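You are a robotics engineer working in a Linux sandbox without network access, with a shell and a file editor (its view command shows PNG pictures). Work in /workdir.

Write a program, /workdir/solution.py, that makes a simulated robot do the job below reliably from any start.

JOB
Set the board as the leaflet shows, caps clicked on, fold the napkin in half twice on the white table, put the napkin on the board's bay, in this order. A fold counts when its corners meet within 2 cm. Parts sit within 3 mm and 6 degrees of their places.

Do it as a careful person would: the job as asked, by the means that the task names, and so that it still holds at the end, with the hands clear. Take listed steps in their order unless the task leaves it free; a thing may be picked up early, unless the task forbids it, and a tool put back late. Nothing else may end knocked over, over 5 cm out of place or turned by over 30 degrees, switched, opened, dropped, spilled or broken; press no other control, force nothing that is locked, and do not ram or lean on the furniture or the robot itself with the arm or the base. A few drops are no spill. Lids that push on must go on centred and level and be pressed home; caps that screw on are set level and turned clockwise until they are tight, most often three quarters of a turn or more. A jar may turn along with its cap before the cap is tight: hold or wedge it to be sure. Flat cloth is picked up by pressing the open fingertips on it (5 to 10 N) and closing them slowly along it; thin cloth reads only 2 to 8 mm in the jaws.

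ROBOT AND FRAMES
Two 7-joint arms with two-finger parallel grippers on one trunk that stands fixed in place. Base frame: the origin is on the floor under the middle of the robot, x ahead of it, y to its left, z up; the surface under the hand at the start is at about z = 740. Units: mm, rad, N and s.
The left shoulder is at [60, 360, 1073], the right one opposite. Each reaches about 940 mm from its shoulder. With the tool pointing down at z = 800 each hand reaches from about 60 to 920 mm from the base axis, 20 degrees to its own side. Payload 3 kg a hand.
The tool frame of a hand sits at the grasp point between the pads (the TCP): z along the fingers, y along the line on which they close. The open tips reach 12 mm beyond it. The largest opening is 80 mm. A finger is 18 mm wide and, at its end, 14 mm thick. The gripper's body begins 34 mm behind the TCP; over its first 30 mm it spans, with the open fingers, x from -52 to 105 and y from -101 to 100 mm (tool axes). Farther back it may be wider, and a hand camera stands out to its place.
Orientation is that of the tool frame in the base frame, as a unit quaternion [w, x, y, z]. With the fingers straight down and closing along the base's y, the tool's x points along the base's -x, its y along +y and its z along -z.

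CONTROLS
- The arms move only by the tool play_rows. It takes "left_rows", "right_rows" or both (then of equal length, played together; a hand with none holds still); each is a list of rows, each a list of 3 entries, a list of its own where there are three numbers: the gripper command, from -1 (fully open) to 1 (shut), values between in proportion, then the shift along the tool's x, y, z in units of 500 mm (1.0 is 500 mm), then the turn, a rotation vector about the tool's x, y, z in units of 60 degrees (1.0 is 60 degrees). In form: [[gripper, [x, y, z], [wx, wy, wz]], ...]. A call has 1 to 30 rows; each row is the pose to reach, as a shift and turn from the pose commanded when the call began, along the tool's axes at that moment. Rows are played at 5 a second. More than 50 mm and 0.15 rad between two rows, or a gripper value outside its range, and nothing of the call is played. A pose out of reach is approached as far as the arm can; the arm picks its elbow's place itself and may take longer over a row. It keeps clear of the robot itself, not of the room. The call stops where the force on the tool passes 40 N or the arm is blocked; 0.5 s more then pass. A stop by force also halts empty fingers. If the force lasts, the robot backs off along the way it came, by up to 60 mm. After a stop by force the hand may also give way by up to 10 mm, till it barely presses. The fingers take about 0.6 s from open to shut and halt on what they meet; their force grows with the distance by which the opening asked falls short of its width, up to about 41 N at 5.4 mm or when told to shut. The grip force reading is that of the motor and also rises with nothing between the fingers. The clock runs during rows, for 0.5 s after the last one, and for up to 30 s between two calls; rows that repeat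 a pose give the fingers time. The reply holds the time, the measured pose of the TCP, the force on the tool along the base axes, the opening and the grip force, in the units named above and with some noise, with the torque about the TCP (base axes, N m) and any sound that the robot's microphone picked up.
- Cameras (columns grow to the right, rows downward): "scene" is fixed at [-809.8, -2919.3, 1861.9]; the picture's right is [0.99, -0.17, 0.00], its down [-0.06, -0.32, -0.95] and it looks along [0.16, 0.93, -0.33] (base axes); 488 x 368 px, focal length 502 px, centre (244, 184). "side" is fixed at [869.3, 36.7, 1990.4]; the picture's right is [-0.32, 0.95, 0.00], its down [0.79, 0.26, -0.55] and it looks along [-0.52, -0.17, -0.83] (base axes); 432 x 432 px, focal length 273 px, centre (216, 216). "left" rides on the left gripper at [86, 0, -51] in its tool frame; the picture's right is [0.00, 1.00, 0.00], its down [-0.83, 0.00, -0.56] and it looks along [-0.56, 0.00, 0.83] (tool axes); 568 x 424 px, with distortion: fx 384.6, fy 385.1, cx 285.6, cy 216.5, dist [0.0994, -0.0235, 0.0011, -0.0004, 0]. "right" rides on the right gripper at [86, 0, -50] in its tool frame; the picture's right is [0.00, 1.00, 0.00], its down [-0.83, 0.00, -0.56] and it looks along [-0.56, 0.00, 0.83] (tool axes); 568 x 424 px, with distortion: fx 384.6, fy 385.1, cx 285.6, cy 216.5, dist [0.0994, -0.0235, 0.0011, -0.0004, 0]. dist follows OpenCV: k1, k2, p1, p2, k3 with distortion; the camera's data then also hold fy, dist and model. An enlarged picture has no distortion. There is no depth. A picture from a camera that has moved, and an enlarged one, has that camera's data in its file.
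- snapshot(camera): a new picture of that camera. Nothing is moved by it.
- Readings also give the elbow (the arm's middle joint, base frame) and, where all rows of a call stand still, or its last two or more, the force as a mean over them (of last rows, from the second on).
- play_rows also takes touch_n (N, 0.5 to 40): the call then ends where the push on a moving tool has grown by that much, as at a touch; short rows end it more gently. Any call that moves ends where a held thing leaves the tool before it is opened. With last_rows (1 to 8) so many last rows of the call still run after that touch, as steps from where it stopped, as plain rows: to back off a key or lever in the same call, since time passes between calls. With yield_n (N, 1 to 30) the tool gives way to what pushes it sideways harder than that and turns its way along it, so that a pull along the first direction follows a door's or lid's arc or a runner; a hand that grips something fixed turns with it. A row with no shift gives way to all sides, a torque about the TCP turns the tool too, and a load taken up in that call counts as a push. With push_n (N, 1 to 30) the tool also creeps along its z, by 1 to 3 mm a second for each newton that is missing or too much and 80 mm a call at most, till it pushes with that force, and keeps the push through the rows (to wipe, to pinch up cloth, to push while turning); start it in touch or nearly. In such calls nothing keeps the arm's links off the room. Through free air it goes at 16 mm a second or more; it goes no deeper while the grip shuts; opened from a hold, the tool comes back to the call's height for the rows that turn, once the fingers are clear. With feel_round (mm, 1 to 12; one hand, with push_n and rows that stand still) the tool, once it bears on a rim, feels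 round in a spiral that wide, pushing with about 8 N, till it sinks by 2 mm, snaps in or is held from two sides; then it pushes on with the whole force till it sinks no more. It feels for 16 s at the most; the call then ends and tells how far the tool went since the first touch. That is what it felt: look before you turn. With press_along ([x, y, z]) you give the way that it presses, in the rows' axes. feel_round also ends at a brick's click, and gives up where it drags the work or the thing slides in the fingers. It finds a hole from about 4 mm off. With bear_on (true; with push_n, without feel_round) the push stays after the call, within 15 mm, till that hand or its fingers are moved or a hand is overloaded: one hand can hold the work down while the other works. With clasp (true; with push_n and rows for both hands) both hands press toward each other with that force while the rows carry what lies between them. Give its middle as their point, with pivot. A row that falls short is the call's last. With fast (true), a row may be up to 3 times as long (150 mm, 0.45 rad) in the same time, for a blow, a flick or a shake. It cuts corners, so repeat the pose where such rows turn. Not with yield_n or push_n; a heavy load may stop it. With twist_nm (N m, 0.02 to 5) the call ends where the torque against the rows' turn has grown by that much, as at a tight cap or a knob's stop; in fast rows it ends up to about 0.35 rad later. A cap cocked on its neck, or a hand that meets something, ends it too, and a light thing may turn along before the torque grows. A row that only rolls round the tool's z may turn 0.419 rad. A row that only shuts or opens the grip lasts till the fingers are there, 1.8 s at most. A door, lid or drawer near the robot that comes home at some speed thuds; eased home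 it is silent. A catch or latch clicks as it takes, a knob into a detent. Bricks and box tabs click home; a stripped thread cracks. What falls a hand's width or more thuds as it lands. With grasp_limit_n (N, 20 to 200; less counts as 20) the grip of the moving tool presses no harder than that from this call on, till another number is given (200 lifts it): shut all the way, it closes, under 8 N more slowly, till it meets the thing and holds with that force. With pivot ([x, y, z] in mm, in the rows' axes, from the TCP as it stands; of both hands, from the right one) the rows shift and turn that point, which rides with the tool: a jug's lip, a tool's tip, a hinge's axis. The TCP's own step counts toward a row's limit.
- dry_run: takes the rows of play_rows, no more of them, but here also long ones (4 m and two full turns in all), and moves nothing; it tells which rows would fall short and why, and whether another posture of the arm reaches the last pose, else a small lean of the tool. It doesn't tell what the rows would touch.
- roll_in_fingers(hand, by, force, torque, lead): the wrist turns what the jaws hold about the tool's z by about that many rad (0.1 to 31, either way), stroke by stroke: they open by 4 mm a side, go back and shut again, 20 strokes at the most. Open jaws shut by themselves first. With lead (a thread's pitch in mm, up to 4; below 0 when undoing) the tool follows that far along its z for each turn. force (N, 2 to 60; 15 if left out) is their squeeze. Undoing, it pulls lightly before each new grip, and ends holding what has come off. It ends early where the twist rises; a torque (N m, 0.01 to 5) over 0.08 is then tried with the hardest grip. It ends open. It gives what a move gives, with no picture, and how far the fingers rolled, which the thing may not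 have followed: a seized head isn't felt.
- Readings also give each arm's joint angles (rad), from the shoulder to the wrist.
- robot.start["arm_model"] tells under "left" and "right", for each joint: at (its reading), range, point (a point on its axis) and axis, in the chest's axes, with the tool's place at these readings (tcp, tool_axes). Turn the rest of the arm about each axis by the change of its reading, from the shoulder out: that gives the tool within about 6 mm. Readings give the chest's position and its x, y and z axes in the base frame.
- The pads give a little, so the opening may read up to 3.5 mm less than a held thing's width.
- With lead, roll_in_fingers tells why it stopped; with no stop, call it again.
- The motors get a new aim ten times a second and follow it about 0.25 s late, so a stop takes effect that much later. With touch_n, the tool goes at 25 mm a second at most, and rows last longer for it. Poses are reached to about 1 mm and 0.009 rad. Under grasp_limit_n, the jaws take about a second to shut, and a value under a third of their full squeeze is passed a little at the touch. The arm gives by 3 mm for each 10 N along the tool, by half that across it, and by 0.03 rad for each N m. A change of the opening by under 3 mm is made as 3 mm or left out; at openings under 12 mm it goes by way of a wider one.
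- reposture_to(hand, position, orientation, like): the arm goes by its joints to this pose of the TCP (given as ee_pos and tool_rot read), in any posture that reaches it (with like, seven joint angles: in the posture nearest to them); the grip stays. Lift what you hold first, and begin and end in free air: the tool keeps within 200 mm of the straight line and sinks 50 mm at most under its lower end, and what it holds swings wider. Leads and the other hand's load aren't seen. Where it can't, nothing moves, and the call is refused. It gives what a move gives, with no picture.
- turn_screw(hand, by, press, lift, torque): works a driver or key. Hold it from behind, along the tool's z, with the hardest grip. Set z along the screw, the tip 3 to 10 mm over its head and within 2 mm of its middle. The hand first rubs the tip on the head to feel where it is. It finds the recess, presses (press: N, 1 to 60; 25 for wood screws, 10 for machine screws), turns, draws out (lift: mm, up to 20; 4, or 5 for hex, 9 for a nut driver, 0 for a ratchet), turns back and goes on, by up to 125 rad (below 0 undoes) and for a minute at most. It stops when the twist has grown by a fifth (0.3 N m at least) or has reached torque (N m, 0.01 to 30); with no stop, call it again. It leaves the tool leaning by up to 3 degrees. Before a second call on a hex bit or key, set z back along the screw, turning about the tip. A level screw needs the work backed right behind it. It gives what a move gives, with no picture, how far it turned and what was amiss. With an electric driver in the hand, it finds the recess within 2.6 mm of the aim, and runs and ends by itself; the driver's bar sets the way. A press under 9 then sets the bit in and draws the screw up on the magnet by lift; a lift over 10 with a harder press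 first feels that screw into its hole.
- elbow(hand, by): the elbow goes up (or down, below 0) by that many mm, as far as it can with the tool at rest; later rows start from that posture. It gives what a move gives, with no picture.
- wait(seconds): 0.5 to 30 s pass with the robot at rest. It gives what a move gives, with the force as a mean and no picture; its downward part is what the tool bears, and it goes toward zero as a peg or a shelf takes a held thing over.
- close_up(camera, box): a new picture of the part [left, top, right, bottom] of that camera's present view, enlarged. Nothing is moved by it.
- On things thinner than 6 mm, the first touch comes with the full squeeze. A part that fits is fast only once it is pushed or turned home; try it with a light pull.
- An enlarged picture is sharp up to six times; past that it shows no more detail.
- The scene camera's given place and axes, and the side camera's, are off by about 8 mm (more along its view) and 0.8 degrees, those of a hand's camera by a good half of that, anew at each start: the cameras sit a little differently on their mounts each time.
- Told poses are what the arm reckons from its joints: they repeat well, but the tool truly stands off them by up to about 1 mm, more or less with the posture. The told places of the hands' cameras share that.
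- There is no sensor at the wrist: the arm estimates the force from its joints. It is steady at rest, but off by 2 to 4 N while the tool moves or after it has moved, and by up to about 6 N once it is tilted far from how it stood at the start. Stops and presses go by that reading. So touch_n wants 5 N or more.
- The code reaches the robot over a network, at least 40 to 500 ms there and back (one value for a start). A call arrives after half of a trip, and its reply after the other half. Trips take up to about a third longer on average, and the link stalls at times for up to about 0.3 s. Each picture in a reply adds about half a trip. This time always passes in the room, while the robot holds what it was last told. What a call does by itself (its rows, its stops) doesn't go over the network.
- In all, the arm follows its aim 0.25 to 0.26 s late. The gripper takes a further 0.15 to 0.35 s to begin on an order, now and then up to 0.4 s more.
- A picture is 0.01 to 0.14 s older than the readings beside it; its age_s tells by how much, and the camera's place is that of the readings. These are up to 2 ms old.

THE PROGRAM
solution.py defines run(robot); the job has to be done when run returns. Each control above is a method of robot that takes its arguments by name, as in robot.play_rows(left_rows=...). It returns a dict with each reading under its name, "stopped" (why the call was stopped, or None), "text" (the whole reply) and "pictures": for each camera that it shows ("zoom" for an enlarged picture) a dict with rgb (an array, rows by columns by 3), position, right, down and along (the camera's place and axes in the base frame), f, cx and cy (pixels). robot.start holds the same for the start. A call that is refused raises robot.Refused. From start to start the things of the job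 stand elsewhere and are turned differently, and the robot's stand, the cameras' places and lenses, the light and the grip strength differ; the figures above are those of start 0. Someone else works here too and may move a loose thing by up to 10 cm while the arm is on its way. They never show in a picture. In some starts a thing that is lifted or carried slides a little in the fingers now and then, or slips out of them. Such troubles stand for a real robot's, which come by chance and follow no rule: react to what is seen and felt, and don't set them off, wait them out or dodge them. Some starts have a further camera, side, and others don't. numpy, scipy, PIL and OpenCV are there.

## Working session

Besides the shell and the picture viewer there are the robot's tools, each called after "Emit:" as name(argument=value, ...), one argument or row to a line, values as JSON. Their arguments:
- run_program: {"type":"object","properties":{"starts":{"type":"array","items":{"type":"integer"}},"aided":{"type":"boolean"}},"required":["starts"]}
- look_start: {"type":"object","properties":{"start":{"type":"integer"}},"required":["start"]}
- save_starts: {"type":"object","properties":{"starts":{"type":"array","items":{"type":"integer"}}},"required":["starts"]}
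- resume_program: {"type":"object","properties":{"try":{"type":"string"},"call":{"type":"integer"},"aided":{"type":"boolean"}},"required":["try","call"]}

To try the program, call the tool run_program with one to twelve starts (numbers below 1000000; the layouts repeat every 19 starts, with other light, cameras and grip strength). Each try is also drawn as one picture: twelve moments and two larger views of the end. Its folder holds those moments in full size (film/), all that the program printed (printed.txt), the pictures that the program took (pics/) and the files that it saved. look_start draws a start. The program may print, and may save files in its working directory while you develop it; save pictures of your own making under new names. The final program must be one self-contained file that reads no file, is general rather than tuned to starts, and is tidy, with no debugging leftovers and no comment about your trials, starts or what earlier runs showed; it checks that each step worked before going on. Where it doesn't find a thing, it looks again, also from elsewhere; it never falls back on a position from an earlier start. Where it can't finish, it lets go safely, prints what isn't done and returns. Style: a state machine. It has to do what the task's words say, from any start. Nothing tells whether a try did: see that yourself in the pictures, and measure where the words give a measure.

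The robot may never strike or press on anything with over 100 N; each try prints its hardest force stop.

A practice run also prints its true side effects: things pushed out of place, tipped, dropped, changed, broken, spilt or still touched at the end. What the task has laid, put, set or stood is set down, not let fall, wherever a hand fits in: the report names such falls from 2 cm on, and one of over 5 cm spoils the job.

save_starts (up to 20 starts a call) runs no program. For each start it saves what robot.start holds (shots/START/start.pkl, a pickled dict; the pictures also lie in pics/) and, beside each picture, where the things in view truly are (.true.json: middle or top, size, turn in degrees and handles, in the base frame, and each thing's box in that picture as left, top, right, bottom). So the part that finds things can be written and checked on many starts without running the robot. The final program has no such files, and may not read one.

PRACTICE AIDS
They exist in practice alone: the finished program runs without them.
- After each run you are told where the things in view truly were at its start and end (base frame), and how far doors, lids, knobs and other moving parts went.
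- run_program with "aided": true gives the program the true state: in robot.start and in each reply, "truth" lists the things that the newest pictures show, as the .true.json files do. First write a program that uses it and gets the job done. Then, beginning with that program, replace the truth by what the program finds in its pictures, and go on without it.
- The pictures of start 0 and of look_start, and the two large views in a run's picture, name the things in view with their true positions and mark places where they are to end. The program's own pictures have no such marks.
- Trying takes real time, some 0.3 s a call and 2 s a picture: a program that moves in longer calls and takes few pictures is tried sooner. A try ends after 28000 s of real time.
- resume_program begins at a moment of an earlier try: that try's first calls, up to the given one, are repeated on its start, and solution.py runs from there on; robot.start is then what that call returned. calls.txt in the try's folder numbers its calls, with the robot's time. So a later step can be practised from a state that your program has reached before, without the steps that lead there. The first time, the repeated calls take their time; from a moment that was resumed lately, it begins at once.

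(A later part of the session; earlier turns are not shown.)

```bash
cd /workdir; cat src/40_parts.py src/50_room.py
```

```text
# ---------------------------------------------------------------- the parts

# Colours after white balance: ranges of hue, saturation and value.
COLOURS = {
    "copper": [((3, 22), (0.54, 1), (0.04, 2))],
    "olive": [((62, 78), (0.42, 1), (0.08, 0.9))],
    "liquid": [((47, 66), (0.12, 0.36), (0.5, 1.3))],
    "green": [((80, 165), (0.2, 1), (0.08, 0.9))],
    "gold": [((34, 50), (0.5, 1), (0.12, 2)), ((36, 85), (0.15, 1), (1.1, 2.5))],
    "wood": [((17, 32), (0.3, 0.68), (0.15, 1.05))],
    "black": [((-60, 300), (0, 0.22), (0, 0.55))],
    "red": [((-25, 2), (0.25, 1), (0.06, 1.2))],
}


@dataclass
class Part:
    """A solid of revolution, measured from the middle of its foot."""
    name: str
    profile: list       # (radius, height) up its outside
    rings: list         # (radius, height) of the circles that show as edges
    patches: list       # (colour, height, radius) of discs that show that colour from above
    grip_height: float
    host: str = ""      # the part that takes it, if not a recess of the board
    seat_z: float = RECESS_FLOOR        # height of its foot when it is home
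    depth: float = 8.5                  # how far it sinks into its seat
    click_force: float = 0.0
    clear: bool = False
    least_match: float = 0.28           # below this, what a close picture shows is not the part
    slants: tuple = (0.0,)              # by how much its axis rises when it lies

    @property
    def height(self):
        return self.profile[-1][1]

    @property
    def radius(self):
        return max(r for r, _ in self.profile)

    @property
    def grip_width(self):
        return 2 * self.radius_at(self.grip_height)

    @property
    def steady(self):
        """The lean from which it surely comes back to stand."""
        return 0.55 * np.degrees(np.arctan2(self.profile[0][0], 0.55 * self.height))

    def radius_at(self, height):
        radii, heights = np.transpose(self.profile)
        return np.interp(height, heights, radii, left=0, right=0)

    def resting(self, axis):
        """The place with that axis in which it touches the level 0, with its middle over the origin."""
        radii, heights = np.transpose(self.profile)
        rise = (radii * norm(axis[:2]) - (heights - self.height / 2) * axis[2]).max()
        return Place(rise * UP - self.height / 2 * axis, axis)

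    def resting_places(self, headings):
        lying = [turn("z", a) @ turn("y", -slant)[:, 0] for a in headings for slant in self.slants]
        return [self.resting(axis) for axis in [UP, -UP] + lying]


@dataclass
class Place:
    """Where a part's foot is, and which way its top points."""
    foot: np.ndarray
    axis: np.ndarray

    def point(self, height):
        return self.foot + height * self.axis

    @property
    def upright(self):
        return self.axis[2] > 0.99


# In the leaflet's order.
PARTS = {part.name: part for part in [
    Part("cup", [(26, 0), (28, 42)], [(25.3, 0.5), (27.9, 42), (26.4, 42)], [("copper", 42, 24)], 30,
         slants=(2.7,)),
    Part("carafe", [(20.3, 0), (20.3, 47), (8.5, 67), (8.5, 88)], [(20.4, 2), (18.5, 45.5), (8.4, 88), (6.5, 88)],
         [("liquid", 44.5, 16)], 78, host="cup", seat_z=RECESS_FLOOR + 4, depth=38, clear=True),
    Part("stopper", [(5, 0), (6, 2), (6, 12), (11, 12.1), (11, 22), (9, 24)],
         [(5.3, 0.4), (11, 12.1), (11, 22), (9, 24)], [("wood", 23, 9)], 20,
         host="carafe", seat_z=RECESS_FLOOR + 81, depth=12, click_force=26, least_match=0.2,
         slants=(0.0, 26.3)),
    Part("glass", [(27, 0), (27, 2), (3.5, 8), (3.5, 55), (19, 65), (29, 87), (29, 112)],
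         [(28.7, 112.2), (27.5, 112.2), (26.8, 1)], [], 98, clear=True),
    Part("dish", [(21.6, 0), (21.6, 6), (24, 27)], [(23.9, 27), (20.6, 0.6)], [("olive", 20, 13)], 25),
    Part("atomiser", [(10.3, 0), (10.3, 58), (7.5, 58.1), (7.5, 67), (5, 67.1), (5, 77)],
         [(10.3, 0), (10.3, 14.4), (10.3, 46.4), (10.3, 57.4), (7.5, 58.1), (7.5, 65.9), (5, 75.9)],
         [("gold", 70, 4), ("green", 54, 10)], 49),
    Part("cap", [(10.4, 0), (10.4, 23), (9.4, 24)], [(8.2, 0), (10.4, 0.8), (10.4, 23.5), (9.4, 24.5)],
         [("gold", 22, 9)], 19, host="atomiser", seat_z=RECESS_FLOOR + 58, depth=19, click_force=15),
]}


def colour_mask(view, white, colour):
    hsv = cv2.cvtColor(np.float32(cv2.GaussianBlur(view.rgb, (0, 0), 0.8) / white), cv2.COLOR_RGB2HSV)
    hsv[..., 0] = (hsv[..., 0] + 60) % 360 - 60
    masks = [cv2.inRange(hsv, *map(tuple, np.float64(ranges).T)) for ranges in COLOURS[colour]]
    return np.float32(np.any(masks, 0))


def table_colour(views, board):
    """The colour in which a camera shows the white table round the board."""
    colours = []
    for view in views:
        points, tangents, outline = board_edges(board, view.eye)
        pixels = view.project(to_base(board, (points + 14 * np.cross(tangents, UP))[outline]))
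        colours.append(sample(view.rgb, pixels)[view.shows(pixels)])
    colours = np.concatenate(colours)
    return np.median(colours[colours[:, 1] >= np.median(colours[:, 1])], 0)


def contour(part, foot, axis, eye):
    """Points and tangents of the part's edges and outline as seen from eye, relative to its foot."""
    rise = (eye - foot) @ axis
    flat = eye - foot - rise * axis
    front = unit(flat + vec(1e-6, 2e-6, 0))
    side = np.cross(axis, front)
    points, tangents = [], []
    for radius, height in part.rings:
        angles = np.linspace(0, 2 * np.pi, int(20 + 1.5 * radius), endpoint=False)[:, None]
        outward = np.cos(angles) * front + np.sin(angles) * side
        points.append(radius * outward + height * axis)
        tangents.append(np.cross(axis, outward))
    for (r0, h0), (r1, h1) in zip(part.profile, part.profile[1:]):
        cosine = (r0 + (r1 - r0) / (h1 - h0) * (rise - h0)) / max(norm(flat), 1e-6)
        count = int((h1 - h0) * norm(flat) / norm(eye - foot) / (3 if part.clear else 2))
        if abs(cosine) < 0.9 and count:
            for sign in (-1, 1):
                outward = cosine * front + sign * np.sqrt(1 - cosine ** 2) * side
                start, end = r0 * outward + h0 * axis, r1 * outward + h1 * axis
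                points.append(start + (np.arange(count)[:, None] + 0.5) / count * (end - start))
                tangents.append(np.tile(unit(end - start), (count, 1)))
    points, tangents = np.concatenate(points), np.concatenate(tangents)
    if part.clear:
        return points, tangents
    rays = points[:, None] + unit(eye - foot - points)[:, None] * np.geomspace(1, 80, 24)[:, None]
    heights = rays @ axis
    hidden = (norm(rays - heights[..., None] * axis) < part.radius_at(heights) - 0.3).any(1)
    return points[~hidden], tangents[~hidden]


def match(view, part, foot, axis, shifts, blur, most=400, all_round=False):
    """How well the part's contour matches the picture for each shift of it; blur is in mm.

    With all_round, the direction that matches worst counts for half, so that a straight edge scores little.
    """
    points, tangents = (a[::1 + len(a) // most] for a in contour(part, foot, axis, view.eye))
    pixels_per_mm = view.scale(foot + axis * part.height / 2)
    strength, seen = view.edge_strength(foot + shifts[:, None] + points, tangents, blur * pixels_per_mm)
    scores = strength.sum(1) / np.maximum(seen.sum(1), 0.6 * len(points))
    if not all_round:
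        return scores
    sectors = abs(view.normals(foot + points, tangents)[1] @ circle(UP, 1)[:9, :2].T) > 0.86
    sectors = sectors[:, sectors.sum(0) > 2]
    return (scores + (strength @ sectors / sectors.sum(0)).min(1)) / 2


def fit_place(view, part, foot, axis=UP, reach=6.0, finest=0.1):
    """Slide the part's contour over the table to where it matches best. Returns the foot and the match."""
    while True:
        step = reach / 6
        shifts = grid(span(reach, step), span(reach, step), [0])
        scores = match(view, part, foot, axis, shifts, max(0.6 * step, 0.2))
        foot = foot + shifts[scores.argmax()]
        if step <= finest:
            return foot, float(scores.max())
        reach = 1.8 * step


def fit_pose(views, part, foot, axis, shifts, turns, pivot, doubt=0.02):
    """Move the part's contour to where it matches the pictures best.

    It may be shifted by about each of the vectors in shifts, and turned round pivot by about each of the
    rotation vectors in turns (degrees); doubt is the loss in match that going so far costs.
    Returns the foot, the axis and the match.
    """
    moves = np.array([[*shift, 0, 0, 0] for shift in shifts] + [[0, 0, 0, *np.radians(t)] for t in turns])
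    noise = np.random.default_rng(0).standard_normal((14, 300, len(moves)))
    noise[:, 0] = 0
    mean, spread = np.zeros(len(moves)), np.eye(len(moves))

    def moved(amounts, points):
        change = np.atleast_2d(amounts @ moves)
        turned = Rotation.from_rotvec(change[:, 3:]).as_matrix()
        return pivot + change[:, None, :3] + (points - pivot) @ turned.transpose(0, 2, 1), turned

    for draws in noise:
        trials = mean + draws @ spread.T
        (there,), (turned,) = moved(mean, foot[None])
        scores = 0.0
        for view in views:
            points, tangents = contour(part, there[0], turned @ axis, view.eye)
            placed, turnings = moved(trials, foot + points @ turned)
            pixels = view.project(placed)
            blur = min(6.0, 0.3 * np.median(norm(pixels - pixels[0])))
            strength, seen = view.edge_strength(placed, tangents @ turned @ turnings.transpose(0, 2, 1), blur)
            scores = scores + strength.sum(1) / max(seen[0].sum(), 0.3 * len(points)) / len(views)
        best = trials[np.argsort(doubt * (trials ** 2).sum(1) - scores)[:30]]
        spread = np.linalg.cholesky(0.7 * np.cov(best.T) + 0.3 * spread @ spread.T)
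        mean = best.mean(0)
    (there,), (turned,) = moved(mean, foot[None])
    return there[0], turned @ axis, float(scores[0])


def disc(radius, step):
    offsets = grid(span(np.ceil(radius / step) * step, step), span(np.ceil(radius / step) * step, step))
    inside = np.float32(norm(offsets) <= radius)
    side = int(np.sqrt(len(inside)))
    return inside.reshape(side, side) / inside.sum()


def likeness(view, white, part, xs, ys, z):
    """For each place on a grid: how much a part standing there at height z agrees with the picture's colours."""
    step = xs[1] - xs[0]
    if not part.patches:
        radius, height = np.mean(part.rings[:2], 0)
        shade = np.log(view.rgb[..., 1] + 10)
        width = 2 * int(max(2, 1.5 * view.focal[0] / (view.eye[2] - z - height))) + 1
        lines = cv2.morphologyEx(shade, cv2.MORPH_BLACKHAT, np.ones((width, width)))
        lines, valid = view.flat(cv2.dilate(np.tanh(5 * lines), np.ones((3, 3))), xs, ys, z + height)
        angles = np.linspace(0, 2 * np.pi, 200)
        half = int(radius / step) + 2
        ring = np.zeros((2 * half + 1, 2 * half + 1), np.float32)
        ring[tuple(np.int32(np.round(half + radius / step * vec(np.cos(angles), np.sin(angles)))))] = 1
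        lines = lines * valid
        return cv2.filter2D(lines, -1, ring / ring.sum()) - cv2.filter2D(lines, -1, disc(radius + 10, step))
    score = 1.0
    for (colour, height, radius), least in zip(part.patches, (0, 0.1)):
        mask, valid = view.flat(colour_mask(view, white, colour), xs, ys, z + height)
        mask = mask * valid
        share = cv2.filter2D(mask, -1, disc(radius, step))
        around = cv2.filter2D(mask, -1, disc(2 * part.radius + 20, step))
        score = score * np.maximum(share - around, least)
    return score ** (1 / len(part.patches))


def sightings(view, white, part, xs, ys, z=TABLE):
    """Likely places of a standing part in one picture, as (score, foot)."""
    scores = cv2.GaussianBlur(np.float32(likeness(view, white, part, xs, ys, z)), (0, 0), 0.7)
    found = []
    while len(found) < 5 and scores.max() > 0.12:
        i, j = np.unravel_index(scores.argmax(), scores.shape)
        foot, fit = fit_place(view, part, vec(xs[i], ys[j], z), reach=9.0, finest=0.5)
        found.append((float(scores[i, j]) * fit, foot))
        cv2.circle(scores, (int(j), int(i)), 8, 0, -1)
    return found


def tint(views, white, part, middles):
    """How much of the part's own colours the pictures show at these points (0 to 1)."""
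    if not part.patches:
        return np.ones(len(middles))
    shares = []
    for view in views:
        mask = np.max([colour_mask(view, white, colour) for colour, _, _ in part.patches], 0)
        if part.patches[0][0] == "wood":
            yellow = np.maximum(view.rgb @ np.float32(vec(0, 1, -1) / white), 0)
            mask = mask * (cv2.blur(yellow, (5, 5)) > 1.4 * cv2.blur(yellow, (121, 121)))
        size = 1 + int(0.7 * max(part.radius, part.height / 2) * view.scale(middles.mean(0)))
        shares.append(sample(cv2.blur(mask, (2 * size, 2 * size)), view.project(middles)))
    return np.minimum(5 * np.min(shares, 0), 1)


def settled(part, place, board):
    """The place as it must be if the part rests freely on the table or the board; None if it does not."""
    middle = place.point(part.height / 2)
    rest = max(part.resting_places([heading(place.axis)]), key=lambda rest: rest.axis @ place.axis)
    rest = Place(rest.foot + vec(*middle[:2], ground(board, middle)), rest.axis)
    alike = rest.axis @ place.axis > (0.99 if part.height > 25 else 0.97)
    return rest if alike and norm(rest.point(part.height / 2) - middle) < 4 else None


def right_way_round(view, cap, place):
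    """Evidence that the cap points as believed: its shut end looks plain, its mouth does not."""
    mouth_shows = (view.eye - place.foot) @ place.axis < 0
    end = place.point(0 if mouth_shows else cap.height)
    offsets = np.concatenate([circle(place.axis, radius) for radius in (2, 4, 6, 8, 8.7)])
    shade = sample(np.log(view.rgb[..., :2].sum(2) + 20), view.project(end + offsets))
    low, high = np.percentile(shade - offsets @ np.linalg.lstsq(offsets, shade, rcond=1e-6)[0], (10, 85))
    return min(high - low - 0.38, 0.3) * (1 if mouth_shows else -1)


def scan(views, white, part, board, near, reach):
    """Likely places of a part that may stand or lie anywhere near a point, as (match, place), best first."""
    step = max(2.5, part.radius / 5)
    spots = vec(*near[:2], 0) + grid(span(reach, step), span(reach, step), [0])
    spots[:, 2] = ground(board, spots)
    tints = tint(views, white, part, spots + min(part.radius, part.height / 2) * UP)
    tints[norm(spots - on_board(board, *RECESSES["atomiser"][:2])) < 12] = 0    # that hole looks like a small part
    spots, tints = spots[tints > 0.3], tints[tints > 0.3]
    rough = []
    for tile in np.unique(spots[:, :2] // 70, axis=0):
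        inside = (spots[:, :2] // 70 == tile).all(1)
        middle = spots[inside].mean(0)
        for rest in part.resting_places(range(0, 360, 15)):
            scores = tints[inside] * np.mean([match(view, part, middle + rest.foot, rest.axis, spots[inside] - middle,
                                                    0.55 * step, 48, True) for view in views], 0)
            rough.append((scores.max(), Place(spots[inside][scores.argmax()] + rest.foot, rest.axis)))
    rough.sort(key=lambda guess: -guess[0])
    tried, found = [], []
    for _, place in rough:
        middle = place.point(part.height / 2)
        if len(tried) < 14 and not any(norm(middle - m) < part.radius and place.axis @ a > 0.8 for m, a in tried):
            tried.append((middle, place.axis))
            turns = np.linalg.svd(place.axis[None])[2][1:] * 8
            foot, axis, _ = fit_pose(views, part, place.foot, place.axis, np.eye(3) * 3, turns, middle, 0.004)
            score = np.mean([match(view, part, foot, axis, np.zeros((1, 3)), 0.3, all_round=True) for view in views])
            rest = settled(part, Place(foot, axis), board)
            found.append((score, rest) if rest else (0.8 * score, Place(foot, axis)))
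    return sorted(found, key=lambda guess: -guess[0])


# ---------------------------------------------------------------- keeping clear

LEAFLET_WIDTH = 420.0
MARGIN = 22.0       # kept on the way; it also covers a part that slides down in the fingers


@dataclass
class Obstacle:
    """An upright oblong with rounded corners; with no size of its own it is a cylinder, with a slope a tent."""
    middle: np.ndarray
    top: float
    half: tuple = (0.0, 0.0)
    angle: float = 0.0
    radius: float = 0.0
    caution: float = 1.0    # the share of the usual margin that is kept from it
    slope: float = 0.0

    def gaps(self, points):
        """How far the points lie beside it, and how far above it."""
        local = abs((points[..., :2] - self.middle[:2]) @ turn("z", self.angle)[:2, :2])
        out = local - self.half
        beside = norm(np.maximum(out, 0)) + np.minimum(out.max(-1), 0) - self.radius
        return beside, points[..., 2] - self.top + self.slope * local[..., 0]

    def distance(self, points):
        beside, above = self.gaps(points)
        return np.maximum(beside, above / np.hypot(1, self.slope)) / self.caution

    def lift(self, points):
        """How far each point must rise to pass it safely."""
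        beside, above = self.gaps(points)
        rise = np.minimum(MARGIN * np.hypot(1, self.slope) - above, self.top + MARGIN - points[..., 2])
        return np.where(beside < MARGIN * self.caution, rise, -np.inf)


def board_obstacles(board):
    blocks = [(0, 0, BAY_FLOOR, BOARD_HALF), (99, 0, BOARD_TOP, (68.5, 105)), (-164, 0, BOARD_TOP, (4, 105)),
              (0, 101, BOARD_TOP, (167, 4)), (0, -101, BOARD_TOP, (167, 4))]
    return [Obstacle(on_board(board, x, y), top, half, board[2], caution=0.5) for x, y, top, half in blocks]


def part_obstacles(part, place):
    """Cylinders that hold a part; if it stands, one for each stretch of it that is wider than all above."""
    if not place.upright:
        points = [place.point(height) for height in np.linspace(0, part.height, 5)]
        return [Obstacle(point, point[2] + part.radius, radius=part.radius) for point in points]
    found, widest = [], 0.0
    for (r0, _), (r1, top) in reversed(list(zip(part.profile, part.profile[1:]))):
        if max(r0, r1) > widest:
            widest = max(r0, r1)
            found.append(Obstacle(place.foot, place.foot[2] + top, radius=widest))
    return found


def hand_points(opening):
    """Points on the gripper's fingers, body, camera and wrist, in the tool's axes."""
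    points = [grid([-9, 0, 9], vec(-1, 1) * (opening / 2 + out), [z])
              for z, thick in ((12, 14), (-5, 14), (-22, 26)) for out in (2, thick)]
    points += [grid([-half, 0, half], span(101, 101 / 8), [z]) for z, half in ((-34, 20), (-60, 26), (-95, 31))]
    points += [grid([-52, -38], [-17, 0, 17], [-42, -78]), grid([74, 91, 108], [-13, 0, 13], [-43, -78]),
               grid([40, 57], [0], [-75]), grid([0], [-95, 95], [-120, -155])]
    points += [55 * level(angle)[None] + vec(0, 0, z) for angle in range(0, 360, 30) for z in (-105, -170, -240)]
    return np.concatenate(points)


def clearance(points, obstacles):
    """The least distance from the obstacles of each set of points (the last axis but one)."""
    return np.min([obstacle.distance(points).min(-1) for obstacle in obstacles], 0)


def carried(points, poses):
    """Points in the tool's axes, at each of the poses."""
    return np.array([pose[:3] + points @ axes_of(pose).T for pose in poses])


def route(hand, start, goal, points, obstacles, slope):
    """Poses that take the hand over the obstacles as low as is safe, climbing no steeper than slope."""
    routes = []
    for back in (0, 60, 130):
        corners = [shifted(pose, (-back, 0, 0)) for pose in (start, goal)] if back else []
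        poses = np.array([start] + in_steps({hand: start}, {hand: corners + [goal]}, 19)[0][hand])
        placed = carried(points, poses)
        least = poses[:, 2] + np.max([obstacle.lift(placed).max(-1) for obstacle in obstacles], 0)
        least[[0, -1]] = np.maximum(least[[0, -1]], (start[2], goal[2]))
        way = np.r_[0, np.cumsum(norm(np.diff(poses[:, :2], axis=0)))]
        poses[:, 2] = (least - slope * abs(way[:, None] - way)).max(1)
        routes.append((poses[:, 2].max() + 0.6 * back + 20 * max(strain(hand, pose, 0) for pose in poses), poses))
    poses = min(routes, key=lambda way: way[0])[1]
    bends = [i for i in range(1, len(poses) - 1) if norm(poses[i - 1] - 2 * poses[i] + poses[i + 1]) > 0.5]
    return [poses[0], *poses[bends], poses[-1], goal]


def coloured_obstacles(views, whites, colour, xs, ys, top, least_area):
    """Low things of one colour lying on the table, each as an oblong."""
    votes, seen = 0.0, 0.0
    for view, white in zip(views, whites):
        mask, valid = view.flat(colour_mask(view, white, colour), xs, ys, (TABLE + top) / 2)
        votes, seen = votes + mask * valid, seen + valid
    step = xs[1] - xs[0]
    mask = cv2.morphologyEx(np.uint8(votes > 0.6 * seen), cv2.MORPH_OPEN, np.ones((int(16 / step),) * 2))
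    obstacles = []
    for outline in cv2.findContours(mask, cv2.RETR_EXTERNAL, cv2.CHAIN_APPROX_NONE)[0]:
        if cv2.contourArea(outline) * step ** 2 > least_area:
            middle, size, angle = cv2.minAreaRect(np.float32(np.c_[xs[outline[:, 0, 1]], ys[outline[:, 0, 0]]]))
            obstacles.append(Obstacle(vec(*middle), top, tuple(vec(*size) / 2), angle))
    return obstacles


def leaflet_foot(views, board):
    """The middle and heading of the long dark line on which the leaflet stands behind the board, or None."""
    step = 2.0
    xs, ys = board[0] + np.arange(100, 560, step), board[1] + span(460, step)
    votes, seen = 0.0, 0.0
    for view in views:
        shade = np.log(cv2.GaussianBlur(view.rgb.mean(2), (0, 0), 0.7) + 10)
        lines = cv2.morphologyEx(shade, cv2.MORPH_BLACKHAT, np.ones((7, 7)))
        lines, valid = view.flat(cv2.dilate(np.tanh(5 * lines), np.ones((3, 3))), xs, ys, TABLE + 1)
        votes, seen = votes + lines * valid, seen + valid
    lines = np.float32(votes / np.maximum(seen, 1))
    angles, aheads, asides = span(16, 0.5), np.arange(BOARD_HALF[0] + 10, 440, step), span(440, step)
    local = grid(aheads, asides).reshape(len(aheads), len(asides), 2)
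    places = np.array([board[:2] + local @ turn("z", angle)[:2, :2].T for angle in angles])
    cells = (places - vec(xs[0], ys[0])) / step
    scores = np.array([cv2.blur(sample(lines, cell[..., ::-1]), (int(LEAFLET_WIDTH / step) + 1, 1)) for cell in cells])
    scores[:, 6:] -= scores[:, :-6].copy()
    scores[:, :6] = scores[:, :, abs(asides - 50) > 120] = 0
    by_distance = scores.max((0, 2))
    if by_distance.max() < 0.15:
        return None
    nearest = int(np.argmax(by_distance > 0.75 * by_distance.max()))
    k, i, j = np.unravel_index(scores[:, nearest:nearest + 4].argmax(), scores[:, nearest:nearest + 4].shape)
    return vec(*places[k, nearest + i, j], angles[k])


def leaflet_obstacle(foot, spare):
    """A leaflet is a tent that leans back from its foot."""
    middle = vec(*foot[:2], 0) + 96 * level(foot[2])
    return Obstacle(middle, TABLE + 275, (100, LEAFLET_WIDTH / 2 + spare), foot[2], slope=2.75)
```

```bash
cd /workdir; sed -n 207,220p runs/043_start843/log.txt | cut -c1-250; cat sn.py; python sn.py 043_start843 3 0.8 35 36 38
```

```text
STATE grasp glass t=258 real=356
  t=259.2 [3]  l [717.3, 170.8, 879.9] F=[1.2, 0.8, -0.6] T=[-0.3, -0.1, 0.06] w=73.9 gf=0.0
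  SHOT 35 left grasp [716.0, 170.0, 796.0] tilt 0
  t=261.8 [9] {'touch_n': 8} l [718.0, 171.0, 837.6] F=[1.3, -2.1, -1.2] T=[0.27, -0.08, 0.03] w=73.9 gf=0.1
  t=263.6 [2] {'grasp_limit_n': 28} l [718.0, 171.1, 837.5] F=[1.4, -1.7, -0.4] T=[0.14, 0.14, 0.11] w=56.9 gf=24.9
NOTE grasp glass [-0.15, 0.15, 0.0] 0.47
STATE carry glass t=264 real=363
  t=264.9 [3]  l [717.6, 171.6, 859.8] F=[1.5, -1.3, -0.8] T=[0.25, 0.0, -0.04] w=56.9 gf=25.4
  t=270.1 [23]  l [590.0, -143.1, 881.6] F=[1.1, 0.1, 0.2] T=[-0.1, 0.09, 0.0] w=57.1 gf=25.1
STATE align glass t=270 real=375
  t=271.1 [2]  l [590.0, -143.2, 881.8] F=[1.0, -0.1, 0.3] T=[-0.09, 0.08, 0.01] w=57.1 gf=24.7
  SHOT 36 left align [576.0, -125.0, 823.0] tilt 24
NOTE align glass [1.0, -1.36, -0.34] 0.62 drop 17 firm [-0.21, -0.34, -17.04] 0.16 loose [-1.69, -0.27, -16.89] 0.41 0.2
STATE set_down glass t=271 real=381
# helpers for looking at snapshots of the real program
import pickle, glob, numpy as np, cv2, sys
from core import *
np.set_printoptions(suppress=True, precision=1, linewidth=220)
def snap(run, n):
    d = glob.glob(f'runs/{run}*')[0] if '_start' not in run else f'runs/{run}'
    return pickle.load(open(f'{d}/snap{n:03d}.pkl', 'rb'))
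def pic(o): return o['pictures'].get(o['cam']) or o['pictures']['zoom']
def view_of(o, mount=None): return View(pic(o), o['job']['mounts'][o['cam']] if mount is None else mount)
def dots(img, view, pts, col=(0,255,0), s=1):
    for p in view.project(pts):
        if abs(p).max() < 1e4: cv2.circle(img, (int((p[0]+.5)*s*16-8), int((p[1]+.5)*s*16-8)), 12, col, -1, cv2.LINE_AA, 4)
    return img
def canvas(view, s=1): return cv2.resize(np.uint8(view.rgb), None, fx=s, fy=s, interpolation=cv2.INTER_CUBIC)
def sheet(imgs, cols, out='v/a.png', s=1):
    h = max(i.shape[0] for i in imgs); w = max(i.shape[1] for i in imgs)
    rows = -(-len(imgs)//cols); S = np.zeros((rows*h, cols*w, 3), np.uint8)
    for k, i in enumerate(imgs): S[k//cols*h:k//cols*h+i.shape[0], k%cols*w:k%cols*w+i.shape[1]] = i
    if s != 1: S = cv2.resize(S, None, fx=s, fy=s, interpolation=cv2.INTER_AREA)
    cv2.imwrite(out, S[..., ::-1])
def label(img, t): cv2.putText(img, str(t), (4, 18), 0, 0.6, (255, 255, 0), 2); cv2.putText(img, str(t), (4, 18), 0, 0.6, (0, 0, 0), 1); return img
if __name__ == '__main__':
    run, cols, s = sys.argv[1], int(sys.argv[2]), float(sys.argv[3])
    sheet([label(pic(snap(run, int(n)))['rgb'].copy(), n) for n in sys.argv[4:]], cols, s=s)
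```

View /workdir/v/a.png

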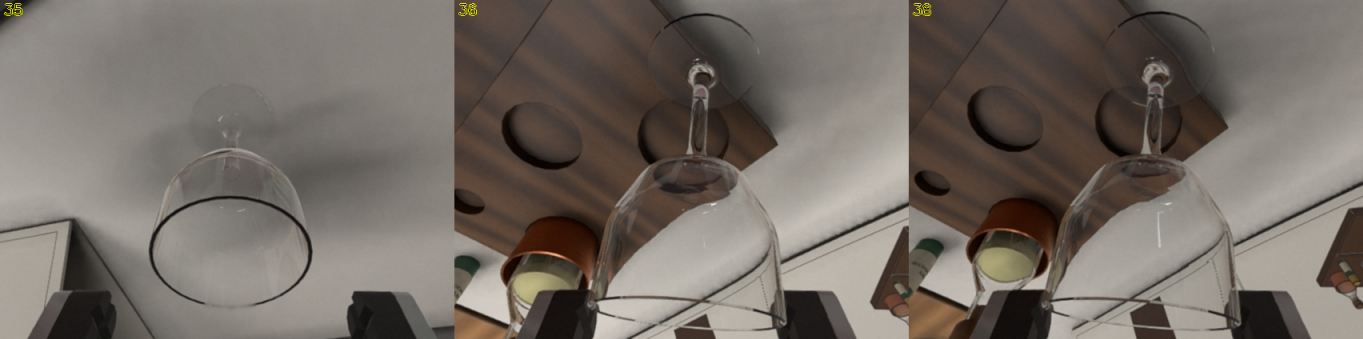

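```bash
cd /workdir; grep -n -E "STATE|NOTE|FAIL|>|SHOT" runs/043_start852/log.txt | cut -c1-260 | sed -n '1,50p' | grep -v calibrate; grep -n -E "STATE|NOTE|FAIL|>|SHOT" runs/043_start852/log.txt | cut -c1-260 | sed -n '/NOTE atomiser/,$p' | head -16; sed -n 222,225p runs/043_start839/log.txt | cut -c1-250;  sed -n 251,254p runs/043_start839/log.txt | cut -c1-250
```

```text
2:STATE find_board  t=0 real=0
8:  SHOT 1 right find_board
11:  SHOT 2 right find_board
15:  SHOT 3 left find_board
18:  SHOT 4 left find_board
22:  SHOT 5 right find_board
25:  SHOT 6 right find_board
26:FAIL find_board Failed('the board is not to be seen') 
27:STATE recover  t=45 real=59
28:STATE choose  t=45 real=59
29:STATE find_board  t=45 real=59
35:  SHOT 7 right find_board
38:  SHOT 8 right find_board
74:NOTE [ 464.4 -158.9    0. ] {'right': array([-1., -1.,  2., -6.,  6.,  4.,  4.]), 'left': array([-4.,  1.,  6., -5.,  3.,  8., -9.])}
75:STATE survey  t=135 real=160
78:  SHOT 19 right survey
81:  SHOT 20 right survey
84:  SHOT 21 right survey
88:  SHOT 22 left survey
91:  SHOT 23 left survey
94:  SHOT 24 left survey
95:NOTE {'cup': [587, -6], 'carafe': [617, -331], 'stopper': [481, 109], 'glass': [698, 201], 'dish': [483, -320], 'atomiser': [535, 212], 'cap': [529, 206]} [([773.0, -126.0], [100.0, 216.0], -2), ([488.0, 429.0], [184.0, 52.0], 1), ([837.0, 125.0], [32.0, 26
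96:STATE choose  t=167 real=204
98:NOTE cup right [587.3  -5.9 770.   48.9   0. ] [ 589.4 -220.8  783.    44.7    0. ] True 3
101:  SHOT 25 right choose [587.0, -7.0, 761.0] tilt 0
103:STATE grasp cup t=187 real=226
105:  SHOT 26 right grasp [587.0, -7.0, 761.0] tilt 0
108:NOTE grasp cup [0.0, -0.11, 0.0] 0.55
109:STATE carry cup t=194 real=234
112:STATE align cup t=199 real=242
114:  SHOT 27 right align [589.0, -221.0, 804.0] tilt 0
115:NOTE align cup [-0.0, 0.22, -0.09] 0.62 drop 0 firm [0.26, 1.11, 0.26] 0.51 loose [0.68, 1.12, -0.57] 0.66 0.52
116:STATE set_down cup t=201 real=247
121:NOTE set_down cup [-0.1, -0.22, 0.36]
122:STATE release cup t=208 real=258
125:STATE inspect cup t=212 real=263
128:  SHOT 28 right inspect [590.0, -222.0, 774.0] tilt 0
129:NOTE inspect cup [0.09, -0.49, 0.0] 0.58
130:STATE choose cup t=214 real=268
296:NOTE atomiser left [534.8 211.6 789.  -17.4   0. ] [ 522.2 -233.   802.   -27.1    0. ] True 4
299:  SHOT 48 left choose [308.0, -356.0, 778.0] tilt 0
300:STATE recover atomiser t=436 real=600
303:STATE choose atomiser t=439 real=604
304:STATE search atomiser t=439 real=604
307:  SHOT 49 left search [308.0, -356.0, 778.0] tilt 0
310:  SHOT 50 left search [308.0, -356.0, 778.0] tilt 0
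313:  SHOT 51 left search [308.0, -356.0, 778.0] tilt 0
316:  SHOT 52 left search [308.0, -356.0, 778.0] tilt 0
319:  SHOT 53 left search [308.0, -356.0, 778.0] tilt 0
322:  SHOT 54 left search [308.0, -356.0, 778.0] tilt 0
325:  SHOT 55 left search [308.0, -356.0, 778.0] tilt 0
328:  SHOT 56 left search [308.0, -356.0, 778.0] tilt 0
331:  SHOT 57 left search [308.0, -356.0, 778.0] tilt 0
334:  SHOT 58 left search [308.0, -356.0, 778.0] tilt 0
338:  SHOT 59 right search [308.0, -356.0, 778.0] tilt 0
NOTE carafe right [ 866.5 -240.6  760.3  135.6  -35. ] [531.2 -67.7 773.3  31.8 -35. ] False 111
  t=294.7 [18]  r [854.5, -240.4, 938.7] F=[2.3, -1.2, 0.9] T=[-0.04, 0.07, -0.17] w=80.1 gf=0.0
     > right hand out of reach, approached as far as the arm can: row 14 (row 14: the arm is stretched; short by 12.0 mm and 0.0 rad)
STATE recover carafe t=295 real=441
STATE finish carafe t=307 real=464
  t=308.1 [23]  r [852.9, -241.7, 960.5] F=[-0.3, 0.8, 0.9] T=[-0.29, -0.16, -0.17] w=80.1 gf=0.1
     > right hand out of reach, approached as far as the arm can: row 1 (row 1: the arm is stretched; short by 12.0 mm and 0.0 rad)
FAIL finish Failed('the right hand cannot reach its goal') 
```

```bash
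cd /workdir; python sn.py 043_start852 3 0.8 1 2 19 7 8 24; cat src/30_board.py src/20_view.py
```

```text
# ---------------------------------------------------------------- the board

BOARD_HALF = vec(167.5, 105.0)
BOARD_TOP = TABLE + 21.5
BAY = (-160.0, 30.4, 97.4)
BAY_MIDDLE = vec(-65.0, 0.0)
BAY_FLOOR = TABLE + 13
BAY_SPOTS = [(-35.0, 10.0), (-105.0, 10.0), (-65.0, -55.0), (-65.0, 65.0)]
RECESS_FLOOR = TABLE + 13
RECESSES = {"cup": (125.0, -62.0, 27.0), "glass": (125.0, 65.0, 28.0),
            "dish": (66.0, 5.0, 22.6), "atomiser": (57.7, -74.0, 11.3)}


def on_board(board, x, y, z=BOARD_TOP):
    """A point given in the axes of the board, whose pose is (x, y, heading)."""
    return vec(board[0], board[1], z) + turn("z", board[2]) @ vec(x, y, 0)


def in_board_axes(board, points):
    return (points[..., :2] - board[:2]) @ turn("z", board[2])[:2, :2]


def ground(board, points):
    """The height of the table or the board under the points."""
    x, y = np.moveaxis(in_board_axes(board, points), -1, 0)
    sunk = (x > BAY[0]) & (x < BAY[1]) & (abs(y) < BAY[2])
    on_it = (abs(x) < BOARD_HALF[0]) & (abs(y) < BOARD_HALF[1])
    return np.where(sunk, BAY_FLOOR, np.where(on_it, BOARD_TOP, TABLE))


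def board_edges(board, eye):
    """Points and tangents of the board's edges in its own axes, and which are on its outline."""
    a, b = BOARD_HALF
    eye = turn("z", -board[2]) @ (eye - vec(board[0], board[1], 0))
    outer = [(a, -b), (a, b), (-a, b), (-a, -b)]
    inner = [(BAY[1], -BAY[2]), (BAY[1], BAY[2]), (BAY[0], BAY[2]), (BAY[0], -BAY[2])]
    side_shows = [eye[0] > a, eye[1] > b, eye[0] < -a, eye[1] < -b]
    points, tangents = [], []
    steps = np.linspace(0.03, 0.97, 40)[:, None]
    for corners in (outer, inner):
        for i in range(4):
            z = TABLE + 0.5 if corners is outer and side_shows[i] else BOARD_TOP
            start, end = vec(*corners[i], z), vec(*corners[(i + 1) % 4], z)
            points.append(start + steps * (end - start))
            tangents.append(np.tile(unit(end - start), (len(steps), 1)))
    angles = np.linspace(0, 2 * np.pi, 40, endpoint=False)
    outward = np.stack([np.cos(angles), np.sin(angles), 0 * angles], 1)
    for x, y, radius in RECESSES.values():
        points.append(vec(x, y, BOARD_TOP) + radius * outward)
        tangents.append(np.cross(UP, outward))
    points = np.concatenate(points)
    return points, np.concatenate(tangents), np.arange(len(points)) < 4 * len(steps)


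def to_base(board, points):
    return points @ turn("z", board[2]).T + vec(board[0], board[1], 0)


def search_board(views):
    """The rough pose of a dark oblong of the board's size on a light ground, and how well it shows."""
    step = 4.0
    xs, ys = np.arange(50, 1150, step), np.arange(-800, 800, step)
    total, count = 0.0, 0.0
    for view in views:
        red, green, blue = np.moveaxis(cv2.GaussianBlur(view.rgb, (0, 0), 1.5), -1, 0)
        cloth = (red > 1.7 * green) & (green < 1.12 * blue)
        shade = np.log(np.where(cloth, np.percentile(green, 90), green) + 10)
        shade, valid = view.flat(np.float32(shade), xs, ys, BOARD_TOP - 4)
        total, count = total + shade * valid, count + valid
    known = np.float32(count > 0)
    shade = np.float32(total / np.maximum(count, 1))
    offsets = grid(span(220, step), span(220, step))
    side = len(span(220, step))
    best = (-1.0, None)
    for angle in span(30, 3):
        local = offsets @ turn("z", angle)[:2, :2]
        contrasts = []
        for axis, sign in ((0, 1), (0, -1), (1, 1), (1, -1)):
            out = sign * local[:, axis] - BOARD_HALF[axis]
            beside = abs(local[:, 1 - axis]) < BOARD_HALF[1 - axis]
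            means = []
            for band in ((out > 3) & (out < 16), (out < -3) & (out > -16)):
                kernel = np.float32(band & beside).reshape(side, side) / (band & beside).sum()
                seen = cv2.filter2D(known, -1, kernel)
                means.append(np.where(seen > 0.4, cv2.filter2D(shade, -1, kernel) / np.maximum(seen, 0.4), np.nan))
            contrasts.append(np.tanh(np.nan_to_num(means[0] - means[1])))
        score = np.mean(contrasts, 0)
        i, j = np.unravel_index(score.argmax(), score.shape)
        if score[i, j] > best[0]:
            best = (float(score[i, j]), vec(xs[i], ys[j], angle))
    return best[1], best[0]


def rising_edges(view, points, tangents, reach):
    """For each point of the board's edges: the strongest dark-to-light step outward, within reach."""
    pixels, normals = view.normals(points, tangents)
    outward = view.project(points + 0.2 * np.cross(tangents, UP)) - pixels
    normals = normals * np.sign((normals * outward).sum(1))[:, None]
    offsets = span(np.ceil(reach) + 1, 0.5)
    lines = pixels[:, None] + normals[:, None] * offsets[:, None]
    sideways = np.stack([-normals[:, 1], normals[:, 0]], 1)[:, None]
    grey = cv2.GaussianBlur(view.rgb.mean(2), (0, 0), 0.7)
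    values = np.mean([sample(grey, lines + k * sideways) for k in span(2, 1)], 0)
    rise = values[:, 2:] - values[:, :-2]
    rows, peak = np.arange(len(rise)), rise[:, 1:-1].argmax(1) + 1
    before, top, after = (rise[rows, peak + k] for k in (-1, 0, 1))
    shift = offsets[peak + 1] + 0.25 * (before - after) / np.minimum(before - 2 * top + after, -1e-6)
    good = view.shows(pixels) & (top >= before) & (top >= after) & (top > 0.08 * values.mean(1) + 1)
    return (pixels + normals * shift[:, None])[good], normals[good], good


def fit_board(views, board, mount=None, reaches=(14, 6, 3, 1.5, 1)):
    """Fit the board's pose to its edges, and with a first guess of it the camera's mount too.

    Returns the pose, the mount and the share of the edge points in view that fit.
    """
    guess = np.r_[board, [] if mount is None else mount]
    start = guess.copy()
    slack = vec(100, 100, 30, 10, 10, 18, 25, 25, 25, 20)[:len(guess)]
    share = 0.0
    for reach in reaches:
        matches, in_view = [], 0
        for view in views:
            points, tangents, outline = board_edges(guess, view.eye)
            if reach > 4:
                points, tangents = points[outline], tangents[outline]
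            placed = to_base(guess, points)
            pixels_per_mm = view.focal[0] / (view.eye[2] - BOARD_TOP)
            found, normals, good = rising_edges(
                view, placed, tangents @ turn("z", guess[2]).T, max(2, reach * pixels_per_mm))
            matches.append((view, points[good], found, normals, pixels_per_mm))
            in_view += view.shows(view.project(placed)).sum()

        def misses(values):
            out = []
            for view, points, found, normals, pixels_per_mm in matches:
                if mount is not None:
                    view.remount(values[3:])
                out.append(((view.project(to_base(values, points)) - found) * normals).sum(1) / pixels_per_mm)
            return np.concatenate(out)

        def costs(values, scale=max(0.2, reach / 8)):
            scaled = misses(values) / scale
            return np.r_[np.sign(scaled) * np.sqrt(np.log1p(scaled ** 2)), 3 * (values - start) / slack]

        guess = least_squares(costs, guess).x
        share = (abs(misses(guess)) < 0.7).sum() / max(in_view, 30)
    return guess[:3], guess[3:], share


# ---------------------------------------------------------------- pictures

class View:
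    """A hand camera's picture, with the camera's mounting error taken out.

    mount: shift along the camera's axes (mm), turn about them (mrad), focal error (per mille).
    """

    def __init__(self, picture, mount):
        self.picture = picture
        self.rgb = picture["rgb"].astype(np.float32)
        self.height, self.width = self.rgb.shape[:2]
        u, _, vt = np.linalg.svd(np.stack([picture[k] for k in ("right", "down", "along")], 1))
        self.told_axes = u @ vt
        self.remount(mount)
        self.slopes = {}

    def remount(self, mount):
        p = self.picture
        self.eye = p["position"] + self.told_axes @ mount[:3]
        self.axes = self.told_axes @ Rotation.from_rotvec(mount[3:6] / 1000).as_matrix()
        self.focal = vec(p["f"], p.get("fy", p["f"])) * (1 + mount[6] / 1000)

    def project(self, points):
        local = (points - self.eye) @ self.axes
        depth = np.maximum(local[..., 2], 1.0)
        x, y = local[..., 0] / depth, local[..., 1] / depth
        if "dist" in self.picture:
            k1, k2, p1, p2, k3 = self.picture["dist"]
            rr = np.minimum(x * x + y * y, 2.0)
            k = 1 + rr * (k1 + rr * (k2 + rr * k3))
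            x, y = (x * k + 2 * p1 * x * y + p2 * (rr + 2 * x * x),
                    y * k + p1 * (rr + 2 * y * y) + 2 * p2 * x * y)
        return np.stack([x, y], -1) * self.focal + vec(self.picture["cx"], self.picture["cy"])

    def shows(self, pixels):
        """Which pixels lie inside the picture and clear of the open fingers."""
        u, v = pixels[..., 0], pixels[..., 1]
        inside = (u > 3) & (u < self.width - 4) & (v > 3) & (v < self.height - 4)
        x = (u - self.picture["cx"]) / self.focal[0]
        y = (v - self.picture["cy"]) / self.focal[1]
        return inside & ~((y > 0.27) & (abs(x) > 0.27))

    def scale(self, point):
        """Pixels per mm at a point."""
        return self.focal[0] / max((point - self.eye) @ self.axes[:, 2], 1.0)

    def box(self, points, margin):
        """The part of the picture that holds the points, with a margin in mm."""
        pixels = self.project(points)
        pad = margin * self.scale(points.mean(0))
        low, high = pixels.min(0) - pad, pixels.max(0) + pad
        size = vec(self.width, self.height)
        half = size * np.clip(((high - low) / size).max(), 1 / 6, 1) / 2
        middle = np.clip((low + high) / 2, half, size - half)
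        return [int(round(v)) for v in (*(middle - half), *(middle + half))]

    def normals(self, points, tangents):
        """Where points of a curve fall in the picture, and the curve's normals there."""
        pixels = self.project(points)
        along = unit(self.project(points + 0.2 * tangents) - pixels)
        return pixels, np.stack([along[..., 1], -along[..., 0]], -1)

    def edge_strength(self, points, tangents, blur):
        """How clear an edge runs along each point of a curve (0 to 1), and which points are in view."""
        blur = round(1.25 ** round(np.log(max(blur, 0.8)) / np.log(1.25)), 1)
        if blur not in self.slopes:
            soft = cv2.GaussianBlur(np.log(self.rgb + 30), (0, 0), blur)
            self.slopes[blur] = [cv2.Sobel(soft, cv2.CV_32F, *d, scale=blur / 8) for d in ((1, 0), (0, 1))]
        pixels, normals = self.normals(points, tangents)
        du, dv = (sample(s, pixels) for s in self.slopes[blur])
        across = norm(du * normals[..., :1] + dv * normals[..., 1:])
        along = norm(du * normals[..., 1:] - dv * normals[..., :1])
        clear = np.maximum(across - along, 0)
        seen = self.shows(pixels)
        return seen * clear / (clear + 0.1), seen

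    def flat(self, image, xs, ys, z):
        """An image of this view laid on the level plane z (rows along x), and where it is valid."""
        pixels = self.project(grid(xs, ys, [z]).reshape(len(xs), len(ys), 3))
        return sample(image, pixels), self.shows(pixels)


def sample(image, pixels):
    """The image's values at pixels given in an array of any shape."""
    flat = pixels.reshape(-1, 2).astype(np.float32)
    rows = np.resize(flat, (len(flat) // 1024 + 1, 1024, 2))
    values = cv2.remap(image, rows, None, cv2.INTER_LINEAR, borderMode=cv2.BORDER_REPLICATE)
    return values.reshape(-1, *image.shape[2:])[:len(flat)].reshape(pixels.shape[:-1] + image.shape[2:])
```

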